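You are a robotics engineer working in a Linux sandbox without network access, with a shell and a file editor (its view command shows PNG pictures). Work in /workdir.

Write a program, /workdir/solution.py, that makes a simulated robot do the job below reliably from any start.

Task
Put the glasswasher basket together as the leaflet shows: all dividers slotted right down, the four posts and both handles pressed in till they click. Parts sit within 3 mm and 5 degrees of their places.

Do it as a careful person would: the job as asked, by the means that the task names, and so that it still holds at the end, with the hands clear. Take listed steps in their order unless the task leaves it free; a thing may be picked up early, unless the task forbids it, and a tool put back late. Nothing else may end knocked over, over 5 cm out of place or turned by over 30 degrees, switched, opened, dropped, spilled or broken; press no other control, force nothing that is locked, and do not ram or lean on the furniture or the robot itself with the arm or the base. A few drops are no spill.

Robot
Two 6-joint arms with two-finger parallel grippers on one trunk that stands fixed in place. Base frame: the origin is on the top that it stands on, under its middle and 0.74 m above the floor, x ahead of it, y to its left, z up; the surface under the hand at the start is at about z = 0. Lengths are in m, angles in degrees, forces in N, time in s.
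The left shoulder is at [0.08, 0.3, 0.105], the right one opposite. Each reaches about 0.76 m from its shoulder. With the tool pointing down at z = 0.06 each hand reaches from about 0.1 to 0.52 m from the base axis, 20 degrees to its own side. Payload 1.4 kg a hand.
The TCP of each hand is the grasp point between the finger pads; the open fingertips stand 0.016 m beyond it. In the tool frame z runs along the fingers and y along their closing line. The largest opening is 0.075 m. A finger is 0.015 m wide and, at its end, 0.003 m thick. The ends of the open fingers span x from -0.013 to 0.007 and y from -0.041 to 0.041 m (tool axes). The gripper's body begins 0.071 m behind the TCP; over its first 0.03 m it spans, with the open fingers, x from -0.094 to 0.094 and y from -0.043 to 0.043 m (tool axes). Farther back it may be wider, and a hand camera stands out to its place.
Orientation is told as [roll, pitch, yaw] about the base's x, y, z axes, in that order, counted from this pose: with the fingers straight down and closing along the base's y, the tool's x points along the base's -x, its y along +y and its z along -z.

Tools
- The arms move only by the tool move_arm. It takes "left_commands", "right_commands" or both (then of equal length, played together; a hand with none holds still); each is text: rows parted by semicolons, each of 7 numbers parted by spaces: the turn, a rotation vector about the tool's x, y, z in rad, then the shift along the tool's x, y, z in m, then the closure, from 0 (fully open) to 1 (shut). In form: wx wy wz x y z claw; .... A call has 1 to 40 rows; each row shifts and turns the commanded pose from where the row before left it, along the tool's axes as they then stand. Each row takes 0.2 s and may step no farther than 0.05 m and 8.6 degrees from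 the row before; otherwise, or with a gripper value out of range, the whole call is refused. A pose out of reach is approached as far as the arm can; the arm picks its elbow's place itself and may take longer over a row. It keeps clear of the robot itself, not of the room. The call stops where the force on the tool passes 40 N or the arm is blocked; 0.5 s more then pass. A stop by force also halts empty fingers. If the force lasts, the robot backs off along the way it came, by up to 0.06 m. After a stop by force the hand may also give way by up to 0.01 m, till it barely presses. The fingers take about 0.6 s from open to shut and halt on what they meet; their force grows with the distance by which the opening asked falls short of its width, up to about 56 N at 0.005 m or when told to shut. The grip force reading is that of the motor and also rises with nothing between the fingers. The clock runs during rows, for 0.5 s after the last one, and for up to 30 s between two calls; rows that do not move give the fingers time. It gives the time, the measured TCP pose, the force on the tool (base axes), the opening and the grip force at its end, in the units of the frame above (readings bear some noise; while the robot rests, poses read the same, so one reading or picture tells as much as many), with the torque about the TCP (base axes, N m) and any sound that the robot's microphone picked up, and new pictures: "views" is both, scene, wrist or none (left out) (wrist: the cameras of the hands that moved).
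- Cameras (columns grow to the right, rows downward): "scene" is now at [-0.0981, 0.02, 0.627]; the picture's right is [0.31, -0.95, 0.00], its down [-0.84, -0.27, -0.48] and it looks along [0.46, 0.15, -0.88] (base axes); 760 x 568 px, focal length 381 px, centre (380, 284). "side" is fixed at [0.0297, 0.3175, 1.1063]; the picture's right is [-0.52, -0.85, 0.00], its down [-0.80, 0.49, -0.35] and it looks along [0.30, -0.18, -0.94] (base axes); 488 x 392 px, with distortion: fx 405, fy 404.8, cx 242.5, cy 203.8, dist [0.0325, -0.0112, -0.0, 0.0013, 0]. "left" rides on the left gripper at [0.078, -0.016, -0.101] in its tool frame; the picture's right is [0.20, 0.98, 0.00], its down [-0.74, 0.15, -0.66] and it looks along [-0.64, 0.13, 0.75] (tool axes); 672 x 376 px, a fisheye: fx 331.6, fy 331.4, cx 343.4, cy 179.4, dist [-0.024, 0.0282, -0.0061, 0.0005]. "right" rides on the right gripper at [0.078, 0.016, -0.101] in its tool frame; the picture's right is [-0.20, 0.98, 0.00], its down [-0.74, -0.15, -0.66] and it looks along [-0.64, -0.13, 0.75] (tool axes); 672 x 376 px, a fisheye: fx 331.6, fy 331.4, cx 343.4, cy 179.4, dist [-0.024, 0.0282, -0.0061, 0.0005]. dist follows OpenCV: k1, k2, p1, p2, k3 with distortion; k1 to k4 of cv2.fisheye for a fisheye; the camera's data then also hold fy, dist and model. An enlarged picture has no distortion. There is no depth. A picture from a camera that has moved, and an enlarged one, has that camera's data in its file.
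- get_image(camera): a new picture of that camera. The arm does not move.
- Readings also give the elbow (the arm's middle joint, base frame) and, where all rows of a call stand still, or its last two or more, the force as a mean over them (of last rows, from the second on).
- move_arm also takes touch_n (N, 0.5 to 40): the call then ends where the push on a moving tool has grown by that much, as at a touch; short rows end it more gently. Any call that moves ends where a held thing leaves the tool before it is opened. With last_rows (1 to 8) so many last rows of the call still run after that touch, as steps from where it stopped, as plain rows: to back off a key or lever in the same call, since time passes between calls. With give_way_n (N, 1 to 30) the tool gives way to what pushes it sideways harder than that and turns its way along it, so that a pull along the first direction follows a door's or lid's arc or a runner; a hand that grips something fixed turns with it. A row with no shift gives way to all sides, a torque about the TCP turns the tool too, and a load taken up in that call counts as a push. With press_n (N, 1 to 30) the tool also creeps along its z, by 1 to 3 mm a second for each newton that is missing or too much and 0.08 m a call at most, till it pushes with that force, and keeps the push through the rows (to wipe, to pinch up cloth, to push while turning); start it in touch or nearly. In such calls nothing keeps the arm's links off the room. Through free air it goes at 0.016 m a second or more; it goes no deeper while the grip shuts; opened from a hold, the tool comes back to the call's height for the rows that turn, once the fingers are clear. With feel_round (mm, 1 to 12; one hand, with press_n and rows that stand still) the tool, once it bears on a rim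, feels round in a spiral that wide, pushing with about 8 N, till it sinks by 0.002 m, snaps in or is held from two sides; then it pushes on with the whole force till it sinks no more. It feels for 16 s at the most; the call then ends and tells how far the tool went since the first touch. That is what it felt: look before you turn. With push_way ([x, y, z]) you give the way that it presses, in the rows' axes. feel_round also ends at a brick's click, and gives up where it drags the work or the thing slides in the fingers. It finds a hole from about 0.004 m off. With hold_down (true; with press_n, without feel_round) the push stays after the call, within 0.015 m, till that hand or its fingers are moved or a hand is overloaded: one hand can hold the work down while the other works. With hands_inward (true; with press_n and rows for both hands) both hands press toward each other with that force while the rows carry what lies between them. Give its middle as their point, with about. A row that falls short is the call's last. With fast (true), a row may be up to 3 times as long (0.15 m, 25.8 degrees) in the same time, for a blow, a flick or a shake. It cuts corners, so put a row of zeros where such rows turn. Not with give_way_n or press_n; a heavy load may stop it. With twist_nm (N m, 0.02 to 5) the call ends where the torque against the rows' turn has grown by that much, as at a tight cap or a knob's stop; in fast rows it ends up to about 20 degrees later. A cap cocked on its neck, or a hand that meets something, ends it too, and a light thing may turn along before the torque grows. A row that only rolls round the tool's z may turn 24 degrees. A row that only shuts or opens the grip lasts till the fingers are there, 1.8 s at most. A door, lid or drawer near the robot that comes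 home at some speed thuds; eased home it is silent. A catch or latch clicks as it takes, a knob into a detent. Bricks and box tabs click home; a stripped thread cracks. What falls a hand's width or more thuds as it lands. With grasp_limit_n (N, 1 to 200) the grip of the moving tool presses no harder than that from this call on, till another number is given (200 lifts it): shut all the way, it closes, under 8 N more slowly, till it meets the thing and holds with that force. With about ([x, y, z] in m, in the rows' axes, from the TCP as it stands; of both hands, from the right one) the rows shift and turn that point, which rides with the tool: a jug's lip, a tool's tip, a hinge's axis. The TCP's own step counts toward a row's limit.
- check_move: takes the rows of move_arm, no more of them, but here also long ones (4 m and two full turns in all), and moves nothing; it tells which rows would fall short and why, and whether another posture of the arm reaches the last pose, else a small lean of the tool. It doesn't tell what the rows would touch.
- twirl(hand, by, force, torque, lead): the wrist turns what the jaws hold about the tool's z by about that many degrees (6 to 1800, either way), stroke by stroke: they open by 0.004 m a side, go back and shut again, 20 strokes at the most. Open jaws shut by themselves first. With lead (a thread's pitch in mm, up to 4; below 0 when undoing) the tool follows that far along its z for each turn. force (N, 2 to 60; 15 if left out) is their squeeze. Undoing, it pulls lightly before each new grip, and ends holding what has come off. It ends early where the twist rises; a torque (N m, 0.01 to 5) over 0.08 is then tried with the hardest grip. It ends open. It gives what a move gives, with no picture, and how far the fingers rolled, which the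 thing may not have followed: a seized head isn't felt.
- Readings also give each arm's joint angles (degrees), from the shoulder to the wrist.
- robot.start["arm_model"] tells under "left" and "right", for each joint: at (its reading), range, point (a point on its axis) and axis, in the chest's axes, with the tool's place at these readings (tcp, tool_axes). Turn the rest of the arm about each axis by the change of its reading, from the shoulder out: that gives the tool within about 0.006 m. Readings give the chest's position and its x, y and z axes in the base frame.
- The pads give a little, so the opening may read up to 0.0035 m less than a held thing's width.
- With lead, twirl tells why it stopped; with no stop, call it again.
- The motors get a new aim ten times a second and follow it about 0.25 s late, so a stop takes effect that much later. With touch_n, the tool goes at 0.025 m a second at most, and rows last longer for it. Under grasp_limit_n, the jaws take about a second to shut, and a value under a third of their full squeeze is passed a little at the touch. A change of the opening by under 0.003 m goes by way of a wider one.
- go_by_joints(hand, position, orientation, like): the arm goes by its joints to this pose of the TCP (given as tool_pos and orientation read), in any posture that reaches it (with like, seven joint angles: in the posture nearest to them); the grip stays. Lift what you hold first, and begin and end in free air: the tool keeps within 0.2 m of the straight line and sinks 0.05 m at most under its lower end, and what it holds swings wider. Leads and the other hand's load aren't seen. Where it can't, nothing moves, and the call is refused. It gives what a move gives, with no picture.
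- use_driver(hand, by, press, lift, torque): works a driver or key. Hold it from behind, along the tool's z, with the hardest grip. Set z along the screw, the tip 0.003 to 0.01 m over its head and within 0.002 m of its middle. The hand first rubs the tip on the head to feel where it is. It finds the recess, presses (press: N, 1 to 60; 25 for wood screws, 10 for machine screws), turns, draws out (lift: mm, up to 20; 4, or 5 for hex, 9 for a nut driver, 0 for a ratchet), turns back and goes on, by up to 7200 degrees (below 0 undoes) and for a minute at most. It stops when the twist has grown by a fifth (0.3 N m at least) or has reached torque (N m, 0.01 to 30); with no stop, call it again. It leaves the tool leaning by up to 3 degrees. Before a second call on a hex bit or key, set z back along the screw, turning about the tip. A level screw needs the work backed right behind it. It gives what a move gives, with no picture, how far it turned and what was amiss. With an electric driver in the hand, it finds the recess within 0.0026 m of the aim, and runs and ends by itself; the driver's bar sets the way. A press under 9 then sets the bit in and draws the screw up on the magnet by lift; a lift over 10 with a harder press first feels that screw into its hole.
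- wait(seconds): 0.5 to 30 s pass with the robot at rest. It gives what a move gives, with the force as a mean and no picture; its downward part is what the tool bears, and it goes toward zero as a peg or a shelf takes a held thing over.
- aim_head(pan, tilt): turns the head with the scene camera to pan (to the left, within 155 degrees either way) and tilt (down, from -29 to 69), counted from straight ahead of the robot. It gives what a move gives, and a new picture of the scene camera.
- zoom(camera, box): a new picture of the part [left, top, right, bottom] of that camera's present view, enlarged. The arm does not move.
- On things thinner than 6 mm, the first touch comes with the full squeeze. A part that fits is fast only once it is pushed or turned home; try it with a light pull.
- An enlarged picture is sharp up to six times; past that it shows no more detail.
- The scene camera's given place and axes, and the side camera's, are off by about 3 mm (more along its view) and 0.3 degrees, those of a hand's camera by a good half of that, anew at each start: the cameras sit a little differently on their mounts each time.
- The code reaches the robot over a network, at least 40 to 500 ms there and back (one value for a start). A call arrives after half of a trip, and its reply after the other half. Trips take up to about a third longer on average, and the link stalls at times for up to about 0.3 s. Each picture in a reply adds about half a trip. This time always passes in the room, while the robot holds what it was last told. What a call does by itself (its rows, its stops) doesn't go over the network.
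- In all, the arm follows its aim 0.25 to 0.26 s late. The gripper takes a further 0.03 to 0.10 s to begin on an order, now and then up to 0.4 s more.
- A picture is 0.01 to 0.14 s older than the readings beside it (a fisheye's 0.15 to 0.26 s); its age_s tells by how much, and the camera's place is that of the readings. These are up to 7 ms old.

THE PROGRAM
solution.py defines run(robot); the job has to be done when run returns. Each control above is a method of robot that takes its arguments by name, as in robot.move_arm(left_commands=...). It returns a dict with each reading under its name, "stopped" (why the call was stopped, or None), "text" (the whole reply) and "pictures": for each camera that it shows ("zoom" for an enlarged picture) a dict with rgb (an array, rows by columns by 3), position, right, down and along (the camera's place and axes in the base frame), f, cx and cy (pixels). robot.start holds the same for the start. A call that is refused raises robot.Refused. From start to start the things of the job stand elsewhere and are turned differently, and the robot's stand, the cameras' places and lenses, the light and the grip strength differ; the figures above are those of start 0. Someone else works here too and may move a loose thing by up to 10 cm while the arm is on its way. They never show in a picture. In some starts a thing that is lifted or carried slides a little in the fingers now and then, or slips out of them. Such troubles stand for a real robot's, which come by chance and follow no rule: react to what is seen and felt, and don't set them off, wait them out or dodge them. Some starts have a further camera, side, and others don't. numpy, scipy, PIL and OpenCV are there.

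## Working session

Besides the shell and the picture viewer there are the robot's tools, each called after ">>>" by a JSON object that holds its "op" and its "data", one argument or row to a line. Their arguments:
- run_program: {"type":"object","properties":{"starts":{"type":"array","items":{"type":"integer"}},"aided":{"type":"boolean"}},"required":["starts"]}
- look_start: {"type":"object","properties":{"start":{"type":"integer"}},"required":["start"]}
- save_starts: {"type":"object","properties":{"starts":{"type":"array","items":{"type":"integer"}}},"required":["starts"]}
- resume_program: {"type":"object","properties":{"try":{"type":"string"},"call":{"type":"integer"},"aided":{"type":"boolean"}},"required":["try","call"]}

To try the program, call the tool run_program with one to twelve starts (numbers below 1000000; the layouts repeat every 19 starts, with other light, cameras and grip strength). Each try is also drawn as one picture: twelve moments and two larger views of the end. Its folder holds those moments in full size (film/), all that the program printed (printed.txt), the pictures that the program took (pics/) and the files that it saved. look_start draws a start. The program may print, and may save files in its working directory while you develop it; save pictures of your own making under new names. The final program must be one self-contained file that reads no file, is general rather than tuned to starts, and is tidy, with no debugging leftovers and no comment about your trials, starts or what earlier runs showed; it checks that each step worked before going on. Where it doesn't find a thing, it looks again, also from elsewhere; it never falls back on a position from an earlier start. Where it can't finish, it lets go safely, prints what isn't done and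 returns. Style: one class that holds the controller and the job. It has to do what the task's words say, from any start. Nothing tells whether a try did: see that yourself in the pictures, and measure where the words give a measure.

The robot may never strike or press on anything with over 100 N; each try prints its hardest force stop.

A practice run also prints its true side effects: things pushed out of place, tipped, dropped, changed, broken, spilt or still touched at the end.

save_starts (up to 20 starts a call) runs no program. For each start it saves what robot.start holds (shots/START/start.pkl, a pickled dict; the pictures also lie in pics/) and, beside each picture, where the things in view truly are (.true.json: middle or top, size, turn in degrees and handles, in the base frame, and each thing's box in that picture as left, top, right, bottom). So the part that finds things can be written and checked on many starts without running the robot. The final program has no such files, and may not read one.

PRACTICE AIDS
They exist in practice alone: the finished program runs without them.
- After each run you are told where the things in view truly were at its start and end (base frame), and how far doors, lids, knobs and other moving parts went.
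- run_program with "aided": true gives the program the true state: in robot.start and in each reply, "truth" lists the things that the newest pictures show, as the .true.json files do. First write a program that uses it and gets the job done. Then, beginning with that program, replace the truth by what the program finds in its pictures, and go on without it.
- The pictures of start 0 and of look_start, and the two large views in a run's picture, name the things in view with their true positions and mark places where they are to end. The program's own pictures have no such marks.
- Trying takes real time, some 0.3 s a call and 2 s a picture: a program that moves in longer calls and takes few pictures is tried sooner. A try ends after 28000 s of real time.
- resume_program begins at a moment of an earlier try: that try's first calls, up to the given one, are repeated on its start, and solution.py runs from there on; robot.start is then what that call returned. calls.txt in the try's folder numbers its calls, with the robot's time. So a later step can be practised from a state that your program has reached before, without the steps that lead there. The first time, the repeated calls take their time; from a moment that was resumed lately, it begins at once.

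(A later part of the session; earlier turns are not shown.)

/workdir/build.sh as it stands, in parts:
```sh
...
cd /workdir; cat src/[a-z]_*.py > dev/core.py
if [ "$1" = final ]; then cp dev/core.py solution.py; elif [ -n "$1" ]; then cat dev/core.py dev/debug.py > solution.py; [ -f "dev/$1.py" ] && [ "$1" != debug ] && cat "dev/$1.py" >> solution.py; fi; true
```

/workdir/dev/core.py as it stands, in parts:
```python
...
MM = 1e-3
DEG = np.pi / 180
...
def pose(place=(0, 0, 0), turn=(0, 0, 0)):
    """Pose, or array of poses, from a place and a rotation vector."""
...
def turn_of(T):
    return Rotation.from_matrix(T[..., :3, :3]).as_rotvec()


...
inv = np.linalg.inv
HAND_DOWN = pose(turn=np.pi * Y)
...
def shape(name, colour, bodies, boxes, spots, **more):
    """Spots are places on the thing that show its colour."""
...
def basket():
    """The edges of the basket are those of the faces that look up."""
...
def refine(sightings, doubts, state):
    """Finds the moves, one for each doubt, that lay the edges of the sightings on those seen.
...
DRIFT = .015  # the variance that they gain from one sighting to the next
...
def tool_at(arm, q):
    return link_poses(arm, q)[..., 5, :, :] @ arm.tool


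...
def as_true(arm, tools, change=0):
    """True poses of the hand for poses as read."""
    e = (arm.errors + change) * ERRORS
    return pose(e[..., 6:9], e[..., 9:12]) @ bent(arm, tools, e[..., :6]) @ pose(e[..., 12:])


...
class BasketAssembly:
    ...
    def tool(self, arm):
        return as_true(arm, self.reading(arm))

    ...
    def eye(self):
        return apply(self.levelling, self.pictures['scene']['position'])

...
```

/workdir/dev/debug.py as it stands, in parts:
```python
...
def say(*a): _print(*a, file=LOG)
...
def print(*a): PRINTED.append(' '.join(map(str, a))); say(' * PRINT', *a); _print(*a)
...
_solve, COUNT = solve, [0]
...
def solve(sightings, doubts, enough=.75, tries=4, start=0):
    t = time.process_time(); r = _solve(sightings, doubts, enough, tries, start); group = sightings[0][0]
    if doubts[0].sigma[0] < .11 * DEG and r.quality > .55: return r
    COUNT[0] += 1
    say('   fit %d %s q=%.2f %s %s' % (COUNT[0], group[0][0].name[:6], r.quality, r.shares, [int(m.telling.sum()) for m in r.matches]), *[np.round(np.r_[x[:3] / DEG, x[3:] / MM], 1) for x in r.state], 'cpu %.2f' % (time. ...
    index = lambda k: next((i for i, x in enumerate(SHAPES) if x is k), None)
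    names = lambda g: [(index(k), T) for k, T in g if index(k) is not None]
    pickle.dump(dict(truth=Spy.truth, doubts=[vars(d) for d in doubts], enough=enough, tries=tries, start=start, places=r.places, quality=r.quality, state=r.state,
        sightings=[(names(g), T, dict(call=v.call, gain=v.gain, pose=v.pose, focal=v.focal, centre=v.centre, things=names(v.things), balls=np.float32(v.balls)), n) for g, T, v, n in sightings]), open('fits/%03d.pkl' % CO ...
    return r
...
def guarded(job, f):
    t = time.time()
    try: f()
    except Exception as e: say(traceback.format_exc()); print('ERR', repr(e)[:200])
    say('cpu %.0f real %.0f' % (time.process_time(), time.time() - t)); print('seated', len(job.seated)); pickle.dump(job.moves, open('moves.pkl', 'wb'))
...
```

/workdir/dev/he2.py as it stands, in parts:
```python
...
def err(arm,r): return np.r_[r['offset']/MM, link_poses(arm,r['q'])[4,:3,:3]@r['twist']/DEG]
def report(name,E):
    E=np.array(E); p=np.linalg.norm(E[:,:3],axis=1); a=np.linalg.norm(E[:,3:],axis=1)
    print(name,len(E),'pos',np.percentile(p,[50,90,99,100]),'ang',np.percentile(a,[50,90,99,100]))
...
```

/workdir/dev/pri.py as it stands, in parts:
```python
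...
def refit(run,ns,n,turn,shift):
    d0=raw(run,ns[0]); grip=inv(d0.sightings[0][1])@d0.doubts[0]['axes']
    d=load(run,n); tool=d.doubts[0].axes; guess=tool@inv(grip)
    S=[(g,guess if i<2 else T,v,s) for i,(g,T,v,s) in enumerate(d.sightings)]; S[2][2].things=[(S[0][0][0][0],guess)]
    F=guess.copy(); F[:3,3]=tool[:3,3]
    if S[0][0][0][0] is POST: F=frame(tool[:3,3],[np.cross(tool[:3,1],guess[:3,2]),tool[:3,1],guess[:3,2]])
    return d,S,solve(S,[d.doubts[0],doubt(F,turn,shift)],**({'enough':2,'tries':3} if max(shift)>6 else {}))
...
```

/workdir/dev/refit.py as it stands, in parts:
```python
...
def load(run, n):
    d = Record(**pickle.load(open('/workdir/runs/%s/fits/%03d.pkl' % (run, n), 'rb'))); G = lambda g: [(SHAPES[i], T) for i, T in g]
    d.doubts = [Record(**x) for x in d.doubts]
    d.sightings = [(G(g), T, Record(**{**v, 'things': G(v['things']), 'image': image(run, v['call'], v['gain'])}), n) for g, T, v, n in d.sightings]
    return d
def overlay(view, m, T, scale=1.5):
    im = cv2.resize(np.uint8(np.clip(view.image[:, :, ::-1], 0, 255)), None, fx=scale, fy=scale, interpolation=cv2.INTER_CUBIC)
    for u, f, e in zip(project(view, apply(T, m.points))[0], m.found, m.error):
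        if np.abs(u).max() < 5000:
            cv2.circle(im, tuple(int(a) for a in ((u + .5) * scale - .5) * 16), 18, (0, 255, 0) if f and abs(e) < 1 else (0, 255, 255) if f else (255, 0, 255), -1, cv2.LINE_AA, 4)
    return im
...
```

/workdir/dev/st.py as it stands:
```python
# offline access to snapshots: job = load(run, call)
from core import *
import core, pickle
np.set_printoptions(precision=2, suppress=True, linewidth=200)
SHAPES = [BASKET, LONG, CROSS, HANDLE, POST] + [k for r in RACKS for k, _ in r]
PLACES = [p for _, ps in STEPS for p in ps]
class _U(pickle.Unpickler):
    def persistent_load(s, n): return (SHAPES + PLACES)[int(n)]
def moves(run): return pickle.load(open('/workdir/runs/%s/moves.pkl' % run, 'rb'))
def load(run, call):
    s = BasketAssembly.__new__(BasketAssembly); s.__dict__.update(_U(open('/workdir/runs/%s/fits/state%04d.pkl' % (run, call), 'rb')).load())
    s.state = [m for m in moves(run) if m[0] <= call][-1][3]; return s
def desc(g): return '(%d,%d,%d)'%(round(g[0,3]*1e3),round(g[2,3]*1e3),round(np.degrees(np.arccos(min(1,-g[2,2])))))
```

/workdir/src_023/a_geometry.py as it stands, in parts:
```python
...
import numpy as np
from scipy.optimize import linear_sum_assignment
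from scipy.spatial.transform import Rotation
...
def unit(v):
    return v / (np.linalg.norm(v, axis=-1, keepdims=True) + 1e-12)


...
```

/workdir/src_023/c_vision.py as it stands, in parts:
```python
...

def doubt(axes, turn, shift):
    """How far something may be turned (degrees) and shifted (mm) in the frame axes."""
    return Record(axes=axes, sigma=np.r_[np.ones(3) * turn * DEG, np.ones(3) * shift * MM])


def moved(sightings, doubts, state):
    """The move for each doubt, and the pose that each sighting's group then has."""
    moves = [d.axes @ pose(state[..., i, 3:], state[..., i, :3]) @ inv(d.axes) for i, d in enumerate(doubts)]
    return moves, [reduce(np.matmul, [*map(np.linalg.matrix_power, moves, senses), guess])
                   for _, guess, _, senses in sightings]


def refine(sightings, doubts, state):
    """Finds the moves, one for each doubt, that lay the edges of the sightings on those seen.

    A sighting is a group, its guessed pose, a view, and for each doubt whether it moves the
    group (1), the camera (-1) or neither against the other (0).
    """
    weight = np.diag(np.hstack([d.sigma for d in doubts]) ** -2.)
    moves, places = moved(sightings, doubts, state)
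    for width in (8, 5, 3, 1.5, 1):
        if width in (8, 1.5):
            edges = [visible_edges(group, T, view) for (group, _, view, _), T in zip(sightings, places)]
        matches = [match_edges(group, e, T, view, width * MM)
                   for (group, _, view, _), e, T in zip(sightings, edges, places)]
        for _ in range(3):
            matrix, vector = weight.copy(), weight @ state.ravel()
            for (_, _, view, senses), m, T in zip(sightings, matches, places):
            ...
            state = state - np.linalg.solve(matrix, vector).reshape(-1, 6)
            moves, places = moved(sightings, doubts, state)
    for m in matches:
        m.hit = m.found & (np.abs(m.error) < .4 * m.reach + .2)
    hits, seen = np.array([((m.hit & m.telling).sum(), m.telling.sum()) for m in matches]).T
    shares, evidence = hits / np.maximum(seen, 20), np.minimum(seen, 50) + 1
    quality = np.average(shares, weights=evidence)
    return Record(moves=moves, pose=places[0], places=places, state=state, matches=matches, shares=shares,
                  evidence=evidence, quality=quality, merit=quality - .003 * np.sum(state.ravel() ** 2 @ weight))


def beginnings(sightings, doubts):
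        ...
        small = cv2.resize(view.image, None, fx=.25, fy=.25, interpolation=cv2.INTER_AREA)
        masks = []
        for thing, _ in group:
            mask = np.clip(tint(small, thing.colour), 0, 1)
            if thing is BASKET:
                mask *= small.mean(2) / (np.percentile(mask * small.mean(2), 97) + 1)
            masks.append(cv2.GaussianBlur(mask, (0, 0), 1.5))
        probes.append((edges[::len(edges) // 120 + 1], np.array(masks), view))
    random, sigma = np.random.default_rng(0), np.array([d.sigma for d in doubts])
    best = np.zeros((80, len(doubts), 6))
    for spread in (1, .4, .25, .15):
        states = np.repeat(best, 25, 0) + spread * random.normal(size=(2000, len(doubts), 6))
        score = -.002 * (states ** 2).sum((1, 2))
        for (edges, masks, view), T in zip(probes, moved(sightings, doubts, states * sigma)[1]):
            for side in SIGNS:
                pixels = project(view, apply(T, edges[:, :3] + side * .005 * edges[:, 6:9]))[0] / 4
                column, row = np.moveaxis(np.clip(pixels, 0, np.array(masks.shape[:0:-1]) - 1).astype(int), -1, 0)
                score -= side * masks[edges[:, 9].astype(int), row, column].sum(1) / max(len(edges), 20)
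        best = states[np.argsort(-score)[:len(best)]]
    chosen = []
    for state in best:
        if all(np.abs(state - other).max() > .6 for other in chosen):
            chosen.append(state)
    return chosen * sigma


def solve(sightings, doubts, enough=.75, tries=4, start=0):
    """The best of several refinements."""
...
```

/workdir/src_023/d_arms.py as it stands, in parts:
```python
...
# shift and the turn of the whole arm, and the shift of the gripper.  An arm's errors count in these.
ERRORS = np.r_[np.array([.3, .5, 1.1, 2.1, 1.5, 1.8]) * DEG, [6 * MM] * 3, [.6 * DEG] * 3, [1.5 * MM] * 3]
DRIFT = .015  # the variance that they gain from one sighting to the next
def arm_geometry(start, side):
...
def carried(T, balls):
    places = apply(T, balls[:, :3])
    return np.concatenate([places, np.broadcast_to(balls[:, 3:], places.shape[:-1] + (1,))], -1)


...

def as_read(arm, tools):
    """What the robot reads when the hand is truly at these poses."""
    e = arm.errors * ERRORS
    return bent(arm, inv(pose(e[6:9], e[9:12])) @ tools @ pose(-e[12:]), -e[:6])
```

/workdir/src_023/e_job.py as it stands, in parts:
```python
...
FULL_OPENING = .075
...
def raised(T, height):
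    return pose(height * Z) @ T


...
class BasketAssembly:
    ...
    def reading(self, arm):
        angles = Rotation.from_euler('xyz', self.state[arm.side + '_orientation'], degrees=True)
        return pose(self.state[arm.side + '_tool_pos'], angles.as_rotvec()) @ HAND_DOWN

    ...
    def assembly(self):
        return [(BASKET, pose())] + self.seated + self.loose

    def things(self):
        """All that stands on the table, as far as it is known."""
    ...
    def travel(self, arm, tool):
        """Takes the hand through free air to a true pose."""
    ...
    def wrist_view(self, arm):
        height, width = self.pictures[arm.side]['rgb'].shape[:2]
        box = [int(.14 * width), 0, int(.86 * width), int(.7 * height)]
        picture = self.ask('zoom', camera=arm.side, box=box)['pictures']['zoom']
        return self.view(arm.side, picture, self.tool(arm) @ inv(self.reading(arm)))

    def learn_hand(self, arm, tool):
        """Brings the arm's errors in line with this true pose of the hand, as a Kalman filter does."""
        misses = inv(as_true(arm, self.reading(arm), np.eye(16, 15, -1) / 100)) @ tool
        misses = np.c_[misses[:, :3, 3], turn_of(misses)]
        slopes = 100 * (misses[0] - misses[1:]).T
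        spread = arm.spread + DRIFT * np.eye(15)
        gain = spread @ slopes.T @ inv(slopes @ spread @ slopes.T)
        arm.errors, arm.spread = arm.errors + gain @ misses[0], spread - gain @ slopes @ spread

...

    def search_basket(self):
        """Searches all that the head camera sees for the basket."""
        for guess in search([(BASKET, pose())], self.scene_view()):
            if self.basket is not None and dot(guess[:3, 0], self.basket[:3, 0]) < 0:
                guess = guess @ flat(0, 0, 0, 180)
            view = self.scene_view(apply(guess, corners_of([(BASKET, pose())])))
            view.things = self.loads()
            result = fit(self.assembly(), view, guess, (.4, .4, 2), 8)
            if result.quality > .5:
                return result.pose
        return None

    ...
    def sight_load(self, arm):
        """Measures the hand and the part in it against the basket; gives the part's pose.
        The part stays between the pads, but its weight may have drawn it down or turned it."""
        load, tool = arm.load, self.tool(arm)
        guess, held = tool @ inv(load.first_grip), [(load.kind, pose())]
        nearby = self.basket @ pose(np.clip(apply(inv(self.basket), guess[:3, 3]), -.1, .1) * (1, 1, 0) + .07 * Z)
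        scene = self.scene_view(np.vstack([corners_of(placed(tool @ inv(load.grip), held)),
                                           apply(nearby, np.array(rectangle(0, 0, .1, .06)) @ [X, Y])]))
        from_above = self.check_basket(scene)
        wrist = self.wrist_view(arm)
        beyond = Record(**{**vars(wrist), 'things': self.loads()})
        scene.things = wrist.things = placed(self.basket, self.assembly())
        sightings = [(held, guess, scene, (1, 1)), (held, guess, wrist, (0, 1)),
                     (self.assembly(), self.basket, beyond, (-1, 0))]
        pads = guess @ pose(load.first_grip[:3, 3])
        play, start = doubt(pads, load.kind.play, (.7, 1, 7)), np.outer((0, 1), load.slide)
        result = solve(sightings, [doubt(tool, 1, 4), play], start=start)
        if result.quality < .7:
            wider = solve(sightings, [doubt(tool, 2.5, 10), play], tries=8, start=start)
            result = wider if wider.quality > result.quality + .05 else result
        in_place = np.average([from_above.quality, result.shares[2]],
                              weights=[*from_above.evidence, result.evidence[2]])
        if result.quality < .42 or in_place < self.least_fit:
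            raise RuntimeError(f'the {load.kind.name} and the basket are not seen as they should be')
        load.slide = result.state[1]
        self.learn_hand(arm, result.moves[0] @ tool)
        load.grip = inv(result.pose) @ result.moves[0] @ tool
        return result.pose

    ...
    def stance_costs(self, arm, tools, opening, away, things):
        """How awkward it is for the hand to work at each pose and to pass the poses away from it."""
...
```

```bash
cd /workdir/dev && cat he2.py | head -40; cat he.py | head -40
```

```text
from st import *
D=pickle.load(open('/tmp/he.pkl','rb'))
def err(arm,r): return np.r_[r['offset']/MM, link_poses(arm,r['q'])[4,:3,:3]@r['twist']/DEG]
def report(name,E):
    E=np.array(E); p=np.linalg.norm(E[:,:3],axis=1); a=np.linalg.norm(E[:,3:],axis=1)
    print(name,len(E),'pos',np.percentile(p,[50,90,99,100]),'ang',np.percentile(a,[50,90,99,100]))
if __name__=='__main__':
  E={'fetch':[],'install':[]}
  for run,arm,R in D:
    for i,r in enumerate(R):
        if r['first'] and i and r['step']!='calibrate':
            off=min(R[:i][::-1],key=lambda k:round(np.linalg.norm(k['place']-r['place'])/.05))['offset']
            E[r['step']].append(err(arm,r)-err(arm,dict(q=r['q'],offset=off,twist=R[i-1]['twist'])))
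  for k in E: report(k,E[k])
# dataset of hand errors from logs
from st import *
import glob,re,sys
D=[]
for f in sorted(sum((glob.glob('/workdir/runs/%s*/log.txt'%a) for a in ('024','025','026','027','028','029')),[])):
    run=f.split('/')[-2]
    if '166570' in run and run<'025': continue
    try: M={m[0]:m for m in moves(run)}; job=load(run,int(sorted(glob.glob('/workdir/runs/%s/fits/state*'%run))[0][-8:-4]))
    except Exception as e: print(run,e); continue
    rec={'l':[],'r':[]}; last=None; step=None; first=False
    for l in open(f):
        m=re.match(r'(calibrate|fetch|install) #',l)
        if m: step=m[1]; first=True
        m=re.match(r'  #(\d+) (\w) ',l)
        if m: last=int(m[1]),m[2]
        if l.startswith('  hand'):
            v=np.array([float(x) for x in re.findall(r'-?\d+\.?\d*(?:e-?\d+)?',l)]); st=M[last[0]][3]; arm=job.arms[last[1]=='r']; job.state=st
            q=job.joints(arm); rec[last[1]].append(dict(q=q,twist=v[:3]*DEG,offset=v[3:]*MM,step=step,first=first,place=job.reading(arm)[:3,3])); first=False
    for s in 'lr': D.append((run,job.arms[s=='r'],rec[s]))
for _,a,_ in D: a.load=None; a.tried=[]
pickle.dump(D,open('/tmp/he.pkl','wb')); print(len(D),sum(len(d[2]) for d in D))
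```

```bash
cd /workdir/dev && cat > he5.py <<'EOF'
from he2 import *
import core
def test(P0,drift=.015,name=''):
  E={'calibrate':[],'fetch1':[],'fetch':[],'install':[],'same':[]}; C={k:[] for k in E}
  for run,arm,R in D:
    arm.errors=np.zeros(15); spread=P0.copy(); nf=0
    for i,r in enumerate(R):
        read=tool_at(arm,r['q']); e=err(arm,r); tool=pose(turn=e[3:]*DEG)@read; tool[:3,3]=read[:3,3]+r['offset']
        now=as_true(arm,read); mv=inv(now)@as_true(arm,read,np.eye(15)/100); slopes=100*np.c_[turn_of(mv),mv[:,:3,3]].T
        x=inv(now)@tool; m=np.r_[turn_of(x),x[:3,3]]
        k=r['step'] if r['first'] or r['step']=='calibrate' else 'same'
        if k=='fetch':
            nf+=1
            if nf==1: k='fetch1'
        S=slopes@spread@slopes.T
        E[k].append(np.r_[m[3:]/MM,m[:3]/DEG]); C[k].append(np.sqrt(m@inv(S+np.diag(np.r_[[1*DEG]*3,[4*MM]*3]**2))@m))
        gain=spread@slopes.T@inv(S); arm.errors=arm.errors+gain@m; spread=spread-gain@slopes@spread+drift*np.eye(15)
  print(name)
  for k in E: report('   %-9s'%k,E[k]); print('      sigmas',np.percentile(C[k],[50,90,99,100]))
test(np.eye(15),name='plain')
for a,b,s in ((.77,1.47,.8),(.77,1.47,1),(.5,1.2,1),(0,1.4,1)):
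    A=np.eye(15); A[6,2:4]=a,b; A[6,6]=s; test(A@A.T,name=(a,b,s))
EOF
OMP_NUM_THREADS=1 timeout 570 python3 he5.py
```

```text
plain
   calibrate 106 pos [ 6.78 13.95 20.74 21.39] ang [2.72 4.09 6.12 6.23]
      sigmas [1.63 2.24 3.02 3.14]
   fetch1    105 pos [ 3.69  6.53 13.85 16.87] ang [0.8  1.27 1.5  1.52]
      sigmas [1.07 1.51 2.63 3.28]
   fetch     568 pos [ 2.37  5.08  7.38 10.63] ang [0.48 0.93 1.61 2.59]
      sigmas [0.77 1.39 2.19 2.77]
   install   646 pos [ 2.29  4.45  6.63 18.33] ang [0.42 0.81 1.31 1.76]
      sigmas [0.69 1.23 1.77 4.  ]
   same      2981 pos [0.56 1.65 2.72 4.8 ] ang [0.1  0.31 0.75 1.36]
      sigmas [0.18 0.51 0.89 1.79]
(0.77, 1.47, 0.8)
   calibrate 106 pos [ 6.78 13.95 20.74 21.39] ang [2.72 4.09 6.12 6.23]
      sigmas [1.53 2.03 2.78 2.88]
   fetch1    105 pos [ 3.22  5.5  12.13 15.45] ang [0.8  1.26 1.57 1.59]
      sigmas [0.99 1.43 2.43 3.19]
   fetch     568 pos [ 2.39  4.94  7.34 10.62] ang [0.49 0.92 1.61 2.59]
      sigmas [0.77 1.39 2.19 2.76]
   install   646 pos [ 2.26  4.46  6.61 18.04] ang [0.42 0.8  1.32 1.76]
      sigmas [0.68 1.22 1.78 3.94]
   same      2981 pos [0.56 1.65 2.72 4.8 ] ang [0.1  0.31 0.75 1.36]
      sigmas [0.18 0.51 0.89 1.79]
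(0.77, 1.47, 1)
   calibrate 106 pos [ 6.78 13.95 20.74 21.39] ang [2.72 4.09 6.12 6.23]
      sigmas [1.51 2.   2.56 2.62]
   fetch1    105 pos [ 3.22  5.58 13.27 16.42] ang [0.81 1.27 1.59 1.6 ]
      sigmas [1.01 1.44 2.61 3.37]
   fetch     568 pos [ 2.38  4.94  7.34 10.62] ang [0.49 0.92 1.61 2.59]
      sigmas [0.77 1.39 2.19 2.76]
   install   646 pos [ 2.26  4.47  6.63 18.  ] ang [0.42 0.8  1.32 1.76]
      sigmas [0.68 1.23 1.78 3.93]
   same      2981 pos [0.56 1.65 2.72 4.8 ] ang [0.1  0.31 0.75 1.36]
      sigmas [0.18 0.51 0.89 1.79]
(0.5, 1.2, 1)
   calibrate 106 pos [ 6.78 13.95 20.74 21.39] ang [2.72 4.09 6.12 6.23]
      sigmas [1.51 2.02 2.65 2.73]
   fetch1    105 pos [ 3.28  5.73 13.25 16.45] ang [0.81 1.26 1.55 1.56]
      sigmas [1.01 1.44 2.61 3.34]
   fetch     568 pos [ 2.38  4.94  7.35 10.63] ang [0.49 0.93 1.61 2.59]
      sigmas [0.77 1.4  2.19 2.76]
   install   646 pos [ 2.26  4.48  6.66 18.12] ang [0.42 0.8  1.32 1.76]
      sigmas [0.68 1.23 1.78 3.96]
   same      2981 pos [0.56 1.65 2.72 4.8 ] ang [0.1  0.31 0.75 1.36]
      sigmas [0.18 0.51 0.89 1.79]
(0, 1.4, 1)
   calibrate 106 pos [ 6.78 13.95 20.74 21.39] ang [2.72 4.09 6.12 6.23]
      sigmas [1.5  2.   2.5  2.59]
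   fetch1    105 pos [ 3.29  5.71 14.3  17.37] ang [0.81 1.26 1.55 1.57]
      sigmas [1.01 1.44 2.78 3.46]
   fetch     568 pos [ 2.39  4.95  7.36 10.63] ang [0.49 0.92 1.63 2.59]
      sigmas [0.76 1.39 2.19 2.77]
   install   646 pos [ 2.26  4.47  6.67 18.49] ang [0.42 0.8  1.32 1.76]
      sigmas [0.68 1.23 1.78 4.05]
   same      2981 pos [0.56 1.65 2.72 4.8 ] ang [0.1  0.31 0.75 1.36]
      sigmas [0.18 0.51 0.89 1.79]
```

```bash
cd /workdir && cat > /tmp/e5.py <<'EOF'
import sys
sys.path.insert(0,'/workdir/dev'); from ed import sub
sub('src/a_geometry.py',"from scipy.optimize","from scipy.linalg import block_diag\nfrom scipy.optimize")
sub('src/c_vision.py',
("def doubt(","def moved("),
'''def doubt(axes, turn, shift, more=0):
    """How far something may be turned (degrees) and shifted (mm) in the frame axes, as a
    covariance, to which more is added."""
    return Record(axes=axes, spread=np.diag(np.r_[np.ones(3) * turn * DEG, np.ones(3) * shift * MM] ** 2) + more)


''',
"    weight = np.diag(np.hstack([d.sigma for d in doubts]) ** -2.)\n","    weight = block_diag(*(inv(d.spread) for d in doubts))\n",
"merit=quality - .003 * np.sum(state.ravel() ** 2 @ weight))","merit=quality - .003 * state.ravel() @ weight @ state.ravel())",
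"    random, sigma = np.random.default_rng(0), np.array([d.sigma for d in doubts])\n",
"""    random, roots = np.random.default_rng(0), np.linalg.cholesky([d.spread for d in doubts])

    def scaled(states):
        return np.einsum('dij,ndj->ndi', roots, states)

""",
"    for spread in (1, .4, .25, .15):\n        states = np.repeat(best, 25, 0) + spread *","    for step in (1, .4, .25, .15):\n        states = np.repeat(best, 25, 0) + step *",
"moved(sightings, doubts, states * sigma)","moved(sightings, doubts, scaled(states))",
"    return chosen * sigma\n","    return scaled(chosen)\n")
sub('src/d_arms.py',"def as_read(arm, tools):",'''def error_slopes(arm, reading):
    """Turn and shift of the true hand, in its own frame, for a unit of each of the arm's errors."""
    moves = inv(as_true(arm, reading)) @ as_true(arm, reading, np.eye(15) / 100)
    return 100 * np.c_[turn_of(moves), moves[:, :3, 3]].T


def as_read(arm, tools):''',
"ERRORS = np.r_[np.array([.3, .5, 1.1, 2.1, 1.5, 1.8]) * DEG, [6 * MM] * 3, [.6 * DEG] * 3, [1.5 * MM] * 3]",
"ERRORS = np.r_[np.array([.3, .5, 1.1, 2.1, 1.5, 1.8]) * DEG, np.array([11, 6, 6]) * MM,\n               [.6 * DEG] * 3, [1.5 * MM] * 3]")
sub('dev/refit.py',"d.doubts = [Record(**x) for x in d.doubts]","d.doubts = [Record(**{'spread': np.diag(x['sigma'] ** 2), **x}) if 'sigma' in x else Record(**x) for x in d.doubts]")
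sub('dev/debug.py',"doubts[0].sigma[0] < .11 * DEG","doubts[0].spread[0, 0] < (.11 * DEG) ** 2")
EOF
python3 /tmp/e5.py && ./build.sh && cd dev && cat > cal1.py <<'EOF'
from refit import *
from multiprocessing import Pool
import time
O=pickle.load(open('/tmp/cal.pkl','rb'))
O=[o for o in O if '11414' not in o[0] or o[1] in (5,6,7,46)]
start=pickle.load(open('/workdir/shots/1/start.pkl','rb')); ARMS=[arm_geometry(start,s) for s in ('left','right')]
A=np.eye(15); A[6,2:4]=np.array([.77,1.47])*6/11; A[6,6]=.8*6/11
def hop(S,D,r,enough):
    # second search, round the best so far
    return r
def variants(S,tool,P):
    yield 'old',solve(S,[doubt(tool,3,6)],tries=8)
    yield 'iso12',solve(S,[doubt(tool,3,12)],tries=8)
    yield 'cov',solve(S,[doubt(tool,1.5,6,P)],tries=8)
    yield 'cov20',solve(S,[doubt(tool,1.5,6,P)],tries=20)
def one(a):
    i,o=a; d=load(o[0],o[1]); g,B,v,n=d.sightings[0]; tool=d.doubts[0].axes; true=tool@pose(o[4][3:],o[4][:3])
    arm=min(ARMS,key=lambda a:-unit(tool[:2,3]-a.points[0][:2])@-tool[:2,0]); r=np.random.default_rng(i); out=[]
    sl=error_slopes(arm,tool); P=sl@sl.T
    for scale in (0,1.6):
        guess=tool
        if scale:
            m=sl@A@r.normal(size=15)*scale; m[3:]+=r.normal(size=3)*3*MM; guess=true@inv(pose(m[3:],m[:3]))
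        M=guess@inv(tool); w=Record(**{**vars(v),'pose':M@v.pose,'balls':carried(M,v.balls)})
        for name,res in variants([(g,B,w,n)],guess,P):
            x=inv(true)@res.moves[0]@guess
            out.append((name,scale,o[0],o[1],res.quality,o[3],np.linalg.norm(x[:3,3])/MM,np.linalg.norm((inv(true)@guess)[:3,3])/MM,np.linalg.norm(turn_of(inv(true)@guess))/DEG))
    return out
if __name__=='__main__':
    R=sum(Pool(2).map(one,list(enumerate(O)),4),[])
    for scale in (0,1.6):
      for name in dict.fromkeys(r[0] for r in R):
        X=[r for r in R if r[0]==name and r[1]==scale]; bad=[r for r in X if r[6]>3]
        print(scale,name,len(X),'bad',len(bad),'their q',sorted(round(float(r[4]),2) for r in bad)[::-1][:12], 'miss',np.percentile([r[7] for r in X],[50,90,100]),np.percentile([r[8] for r in X],[50,90,100]))
    for r in R:
        if r[0]==R[-1][0] and r[6]>3: print(r[1:4],int(r[2].split('start')[1])%19,np.round(r[4:],2))
EOF
OMP_NUM_THREADS=1 timeout 570 python3 cal1.py
```

```text
0 old 150 bad 7 their q [0.69, 0.61, 0.6, 0.58, 0.34, 0.34, 0.33] miss [ 7.19 14.   26.07] [2.89 4.37 6.69]
0 iso12 150 bad 4 their q [0.74, 0.63, 0.63, 0.56] miss [ 7.19 14.   26.07] [2.89 4.37 6.69]
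0 cov 150 bad 5 their q [0.7, 0.68, 0.63, 0.58, 0.46] miss [ 7.19 14.   26.07] [2.89 4.37 6.69]
0 cov20 150 bad 5 their q [0.7, 0.68, 0.63, 0.58, 0.46] miss [ 7.19 14.   26.07] [2.89 4.37 6.69]
1.6 old 150 bad 34 their q [0.77, 0.7, 0.57, 0.55, 0.51, 0.47, 0.47, 0.47, 0.45, 0.43, 0.42, 0.39] miss [21.68 35.68 56.33] [ 5.    8.19 13.29]
1.6 iso12 150 bad 16 their q [0.52, 0.49, 0.48, 0.48, 0.47, 0.44, 0.43, 0.4, 0.38, 0.37, 0.35, 0.34] miss [21.68 35.68 56.33] [ 5.    8.19 13.29]
1.6 cov 150 bad 17 their q [0.62, 0.53, 0.52, 0.5, 0.5, 0.49, 0.47, 0.44, 0.43, 0.42, 0.4, 0.39] miss [21.68 35.68 56.33] [ 5.    8.19 13.29]
1.6 cov20 150 bad 17 their q [0.62, 0.6, 0.53, 0.52, 0.5, 0.5, 0.49, 0.47, 0.45, 0.43, 0.43, 0.42] miss [21.68 35.68 56.33] [ 5.    8.19 13.29]
(0, '025_start111', 6) 16 [ 0.58  0.79 15.61 11.33  1.75]
(1.6, '025_start111', 6) 16 [ 0.52  0.79 19.39 20.39  3.85]
(1.6, '025_start130', 5) 16 [ 0.4   0.94 23.49  4.18  9.86]
(0, '025_start130', 6) 16 [ 0.68  0.77 12.6  13.89  1.84]
(1.6, '025_start166570', 6) 16 [ 0.62  0.72 13.53 23.45  4.22]
(1.6, '025_start168', 6) 16 [ 0.6   0.68 13.88 14.04  5.33]
(1.6, '025_start228609', 5) 1 [ 0.42  0.92 29.13 42.45 13.29]
(1.6, '025_start486820', 5) 2 [ 0.47  0.95  9.93 45.21  6.72]
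(1.6, '025_start486820', 6) 2 [ 0.43  0.98 45.1  48.42  7.22]
(1.6, '025_start92', 5) 16 [ 0.43  0.94 22.75 29.18  6.67]
(0, '025_start92', 6) 16 [ 0.7   0.77 13.28 10.11  1.98]
(1.6, '025_start92', 6) 16 [ 0.39  0.77 11.53 30.51 10.02]
(1.6, '026_start1903', 5) 3 [ 0.34  0.77 51.14 46.84  6.82]
(1.6, '026_start1916', 6) 16 [ 0.01  0.63 39.32 42.37  3.27]
(1.6, '026_start1917', 6) 17 [ 0.5   0.92 22.46 40.75  4.25]
(1.6, '027_start3811', 6) 11 [ 0.34  0.92 50.12 56.33  9.93]
(1.6, '028_start5735', 6) 16 [ 0.53  0.77 18.43 13.28  1.84]
(0, '028_start5754', 6) 16 [ 0.46  0.71 22.55 12.75  1.78]
(1.6, '029_start7604', 5) 4 [ 0.5   0.93  7.8  42.98  8.47]
(1.6, '029_start7616', 6) 16 [ 0.49  0.72 22.55 15.66  6.3 ]
(0, '030_start9535', 6) 16 [ 0.63  0.85 15.48 14.01  1.83]
(1.6, '031_start11410', 5) 10 [ 0.45  0.88 22.47 42.47  7.33]
```

```bash
cd /workdir/dev && OMP_NUM_THREADS=1 python3 - <<'EOF'
from refit import *
O={(o[0],o[1]):o for o in pickle.load(open('/tmp/cal.pkl','rb'))}
rows=[]
for k in [('025_start111',6),('028_start5754',6),('026_start1916',6),('031_start11414',46),('031_start11403',5),('030_start9535',6)]:
    d=load(*k); r=refine(d.sightings,[doubt(d.doubts[0].axes,4,20)],O[k][4][None]); m=r.matches[0]; print(k,r.quality,m.telling.sum(),(m.hit&~m.telling).sum()/(~m.telling).sum())
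    rows.append(overlay(d.sightings[0][2],m,r.places[0],1))
rows=[cv2.copyMakeBorder(cv2.resize(x,None,fx=672/x.shape[1],fy=672/x.shape[1]),0,700,0,2,0)[:560] for x in rows]
cv2.imwrite('/tmp/m.png',np.vstack([np.hstack(rows[:3]),np.hstack(rows[3:])]))
EOF
```

```text
('025_start111', 6) 0.7868852459016393 183 0.9757207890743551
('028_start5754', 6) 0.7111111111111111 180 0.9742033383915023
('026_start1916', 6) 0.6222222222222222 180 0.9709480122324159
('031_start11414', 46) 0.6657824933687002 377 0.968421052631579
('031_start11403', 5) 0.7082066869300911 329 0.9806259314456036
('030_start9535', 6) 0.8516483516483516 182 0.9728506787330317
```

View /tmp/m.png

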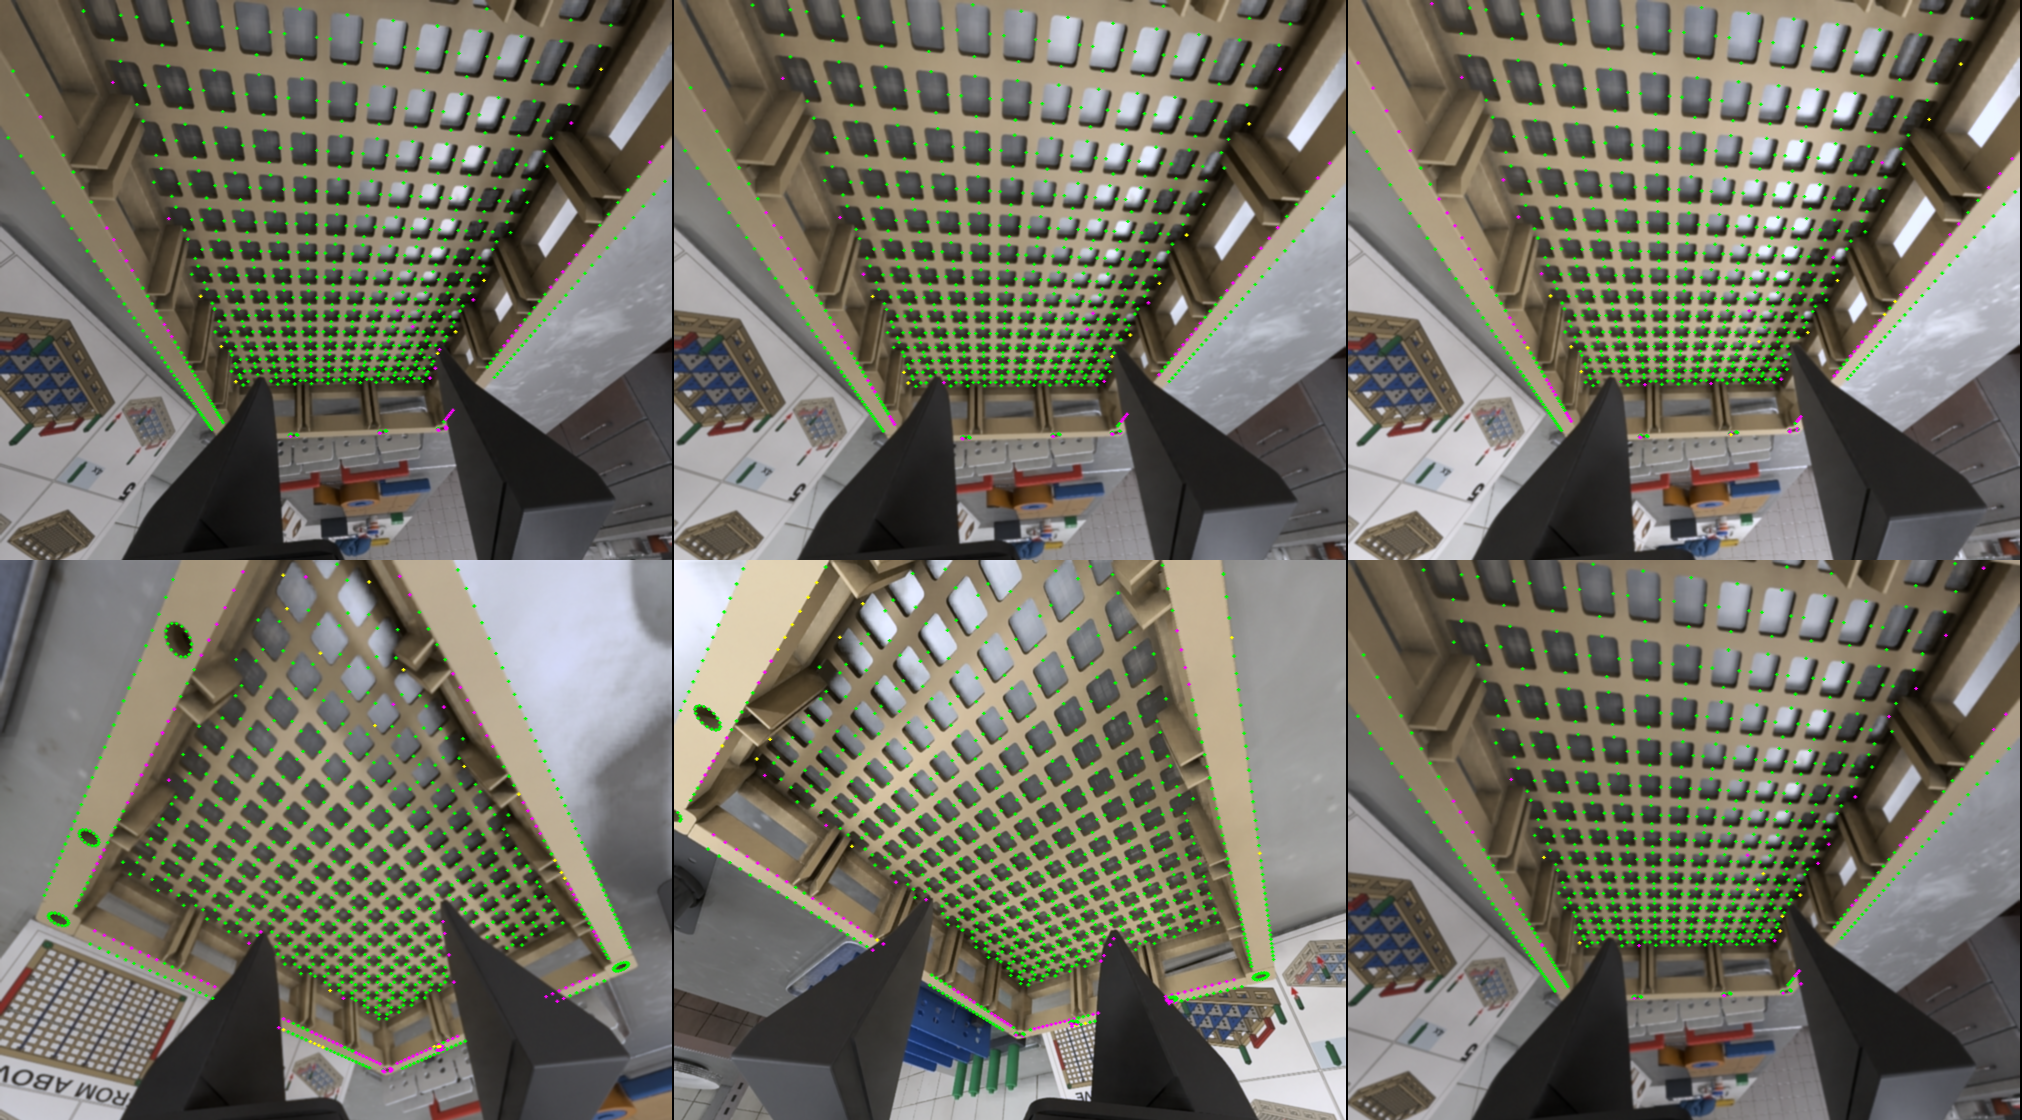

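```bash
cd /workdir && cat > /tmp/e6.py <<'EOF'
import sys
sys.path.insert(0,'/workdir/dev'); from ed import sub
sub('src/e_job.py',
('    def learn_hand(self','    def search_basket('),
'''    def hand_doubt(self, arm, turn, shift):
        """The doubt about the hand's pose that the arm's errors leave, and so much more."""
        slopes = error_slopes(arm, self.reading(arm))
        return doubt(self.tool(arm), turn, shift, slopes @ arm.spread @ slopes.T)

    def learn_hand(self, arm, tool):
        """Brings the arm's errors in line with this true pose of the hand, as a Kalman filter does."""
        slopes, miss = error_slopes(arm, self.reading(arm)), inv(self.tool(arm)) @ tool
        gain = arm.spread @ slopes.T @ inv(slopes @ arm.spread @ slopes.T)
        arm.errors = arm.errors + gain @ np.r_[turn_of(miss), miss[:3, 3]]
        arm.spread = arm.spread - gain @ slopes @ arm.spread + DRIFT * np.eye(15)

    def locate_hand(self, arm, group, where, things=(), least=.5):
        """Learns where the hand truly is from its camera's view of a group with a known pose."""
        view = self.wrist_view(arm)
        view.things = list(things)
        result = solve([(group, where, view, [-1])], [self.hand_doubt(arm, 1.5, 6)], tries=8)
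        if result.quality < least:
            raise RuntimeError(f'the camera of the {arm.side} hand does not show what it should')
        self.learn_hand(arm, result.moves[0] @ self.tool(arm))

''',
"[doubt(tool, 1, 4), play]","[self.hand_doubt(arm, 1, 4), play]",
"[doubt(tool, 2.5, 10), play]","[self.hand_doubt(arm, 2.5, 10), play]")
EOF
python3 /tmp/e6.py && cat > dev/exp7.py <<'EOF'

# calibration viewpoints
class Cal(Debug):
    def calibrate(s, arm):
        middle = s.basket[:3, 3]; toward = unit((middle - arm.points[0]) * (1, 1, 0)); heading = pose(turn=np.arctan2(toward[1], toward[0]) * Z)
        for short, z, tilt in [(.16, .16, 10), (.2, .16, 10), (.24, .16, 10), (.2, .16, 20), (.2, .21, 20), (.16, .21, 20), (.2, .2, 10), (.12, .16, 10)]:
            tool = pose(middle - short * toward + z * Z) @ heading @ pose(turn=-tilt * DEG * Y) @ HAND_DOWN
            cost = s.stance_costs(arm, tool[None], FULL_OPENING, lambda T: [raised(T, -.02)], s.things())[0]
            say('CAND', arm.side, short, z, tilt, round(cost, 1), COUNT[0] + 1)
            if cost > 12: continue
            s.travel(arm, tool)
            with suppress(RuntimeError): s.locate_hand(arm, s.assembly(), s.basket, least=.62)
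def run(robot):
    job = Cal(robot); guarded(job, job.survey)
EOF
./build.sh exp7
```

```text
(no output)
```

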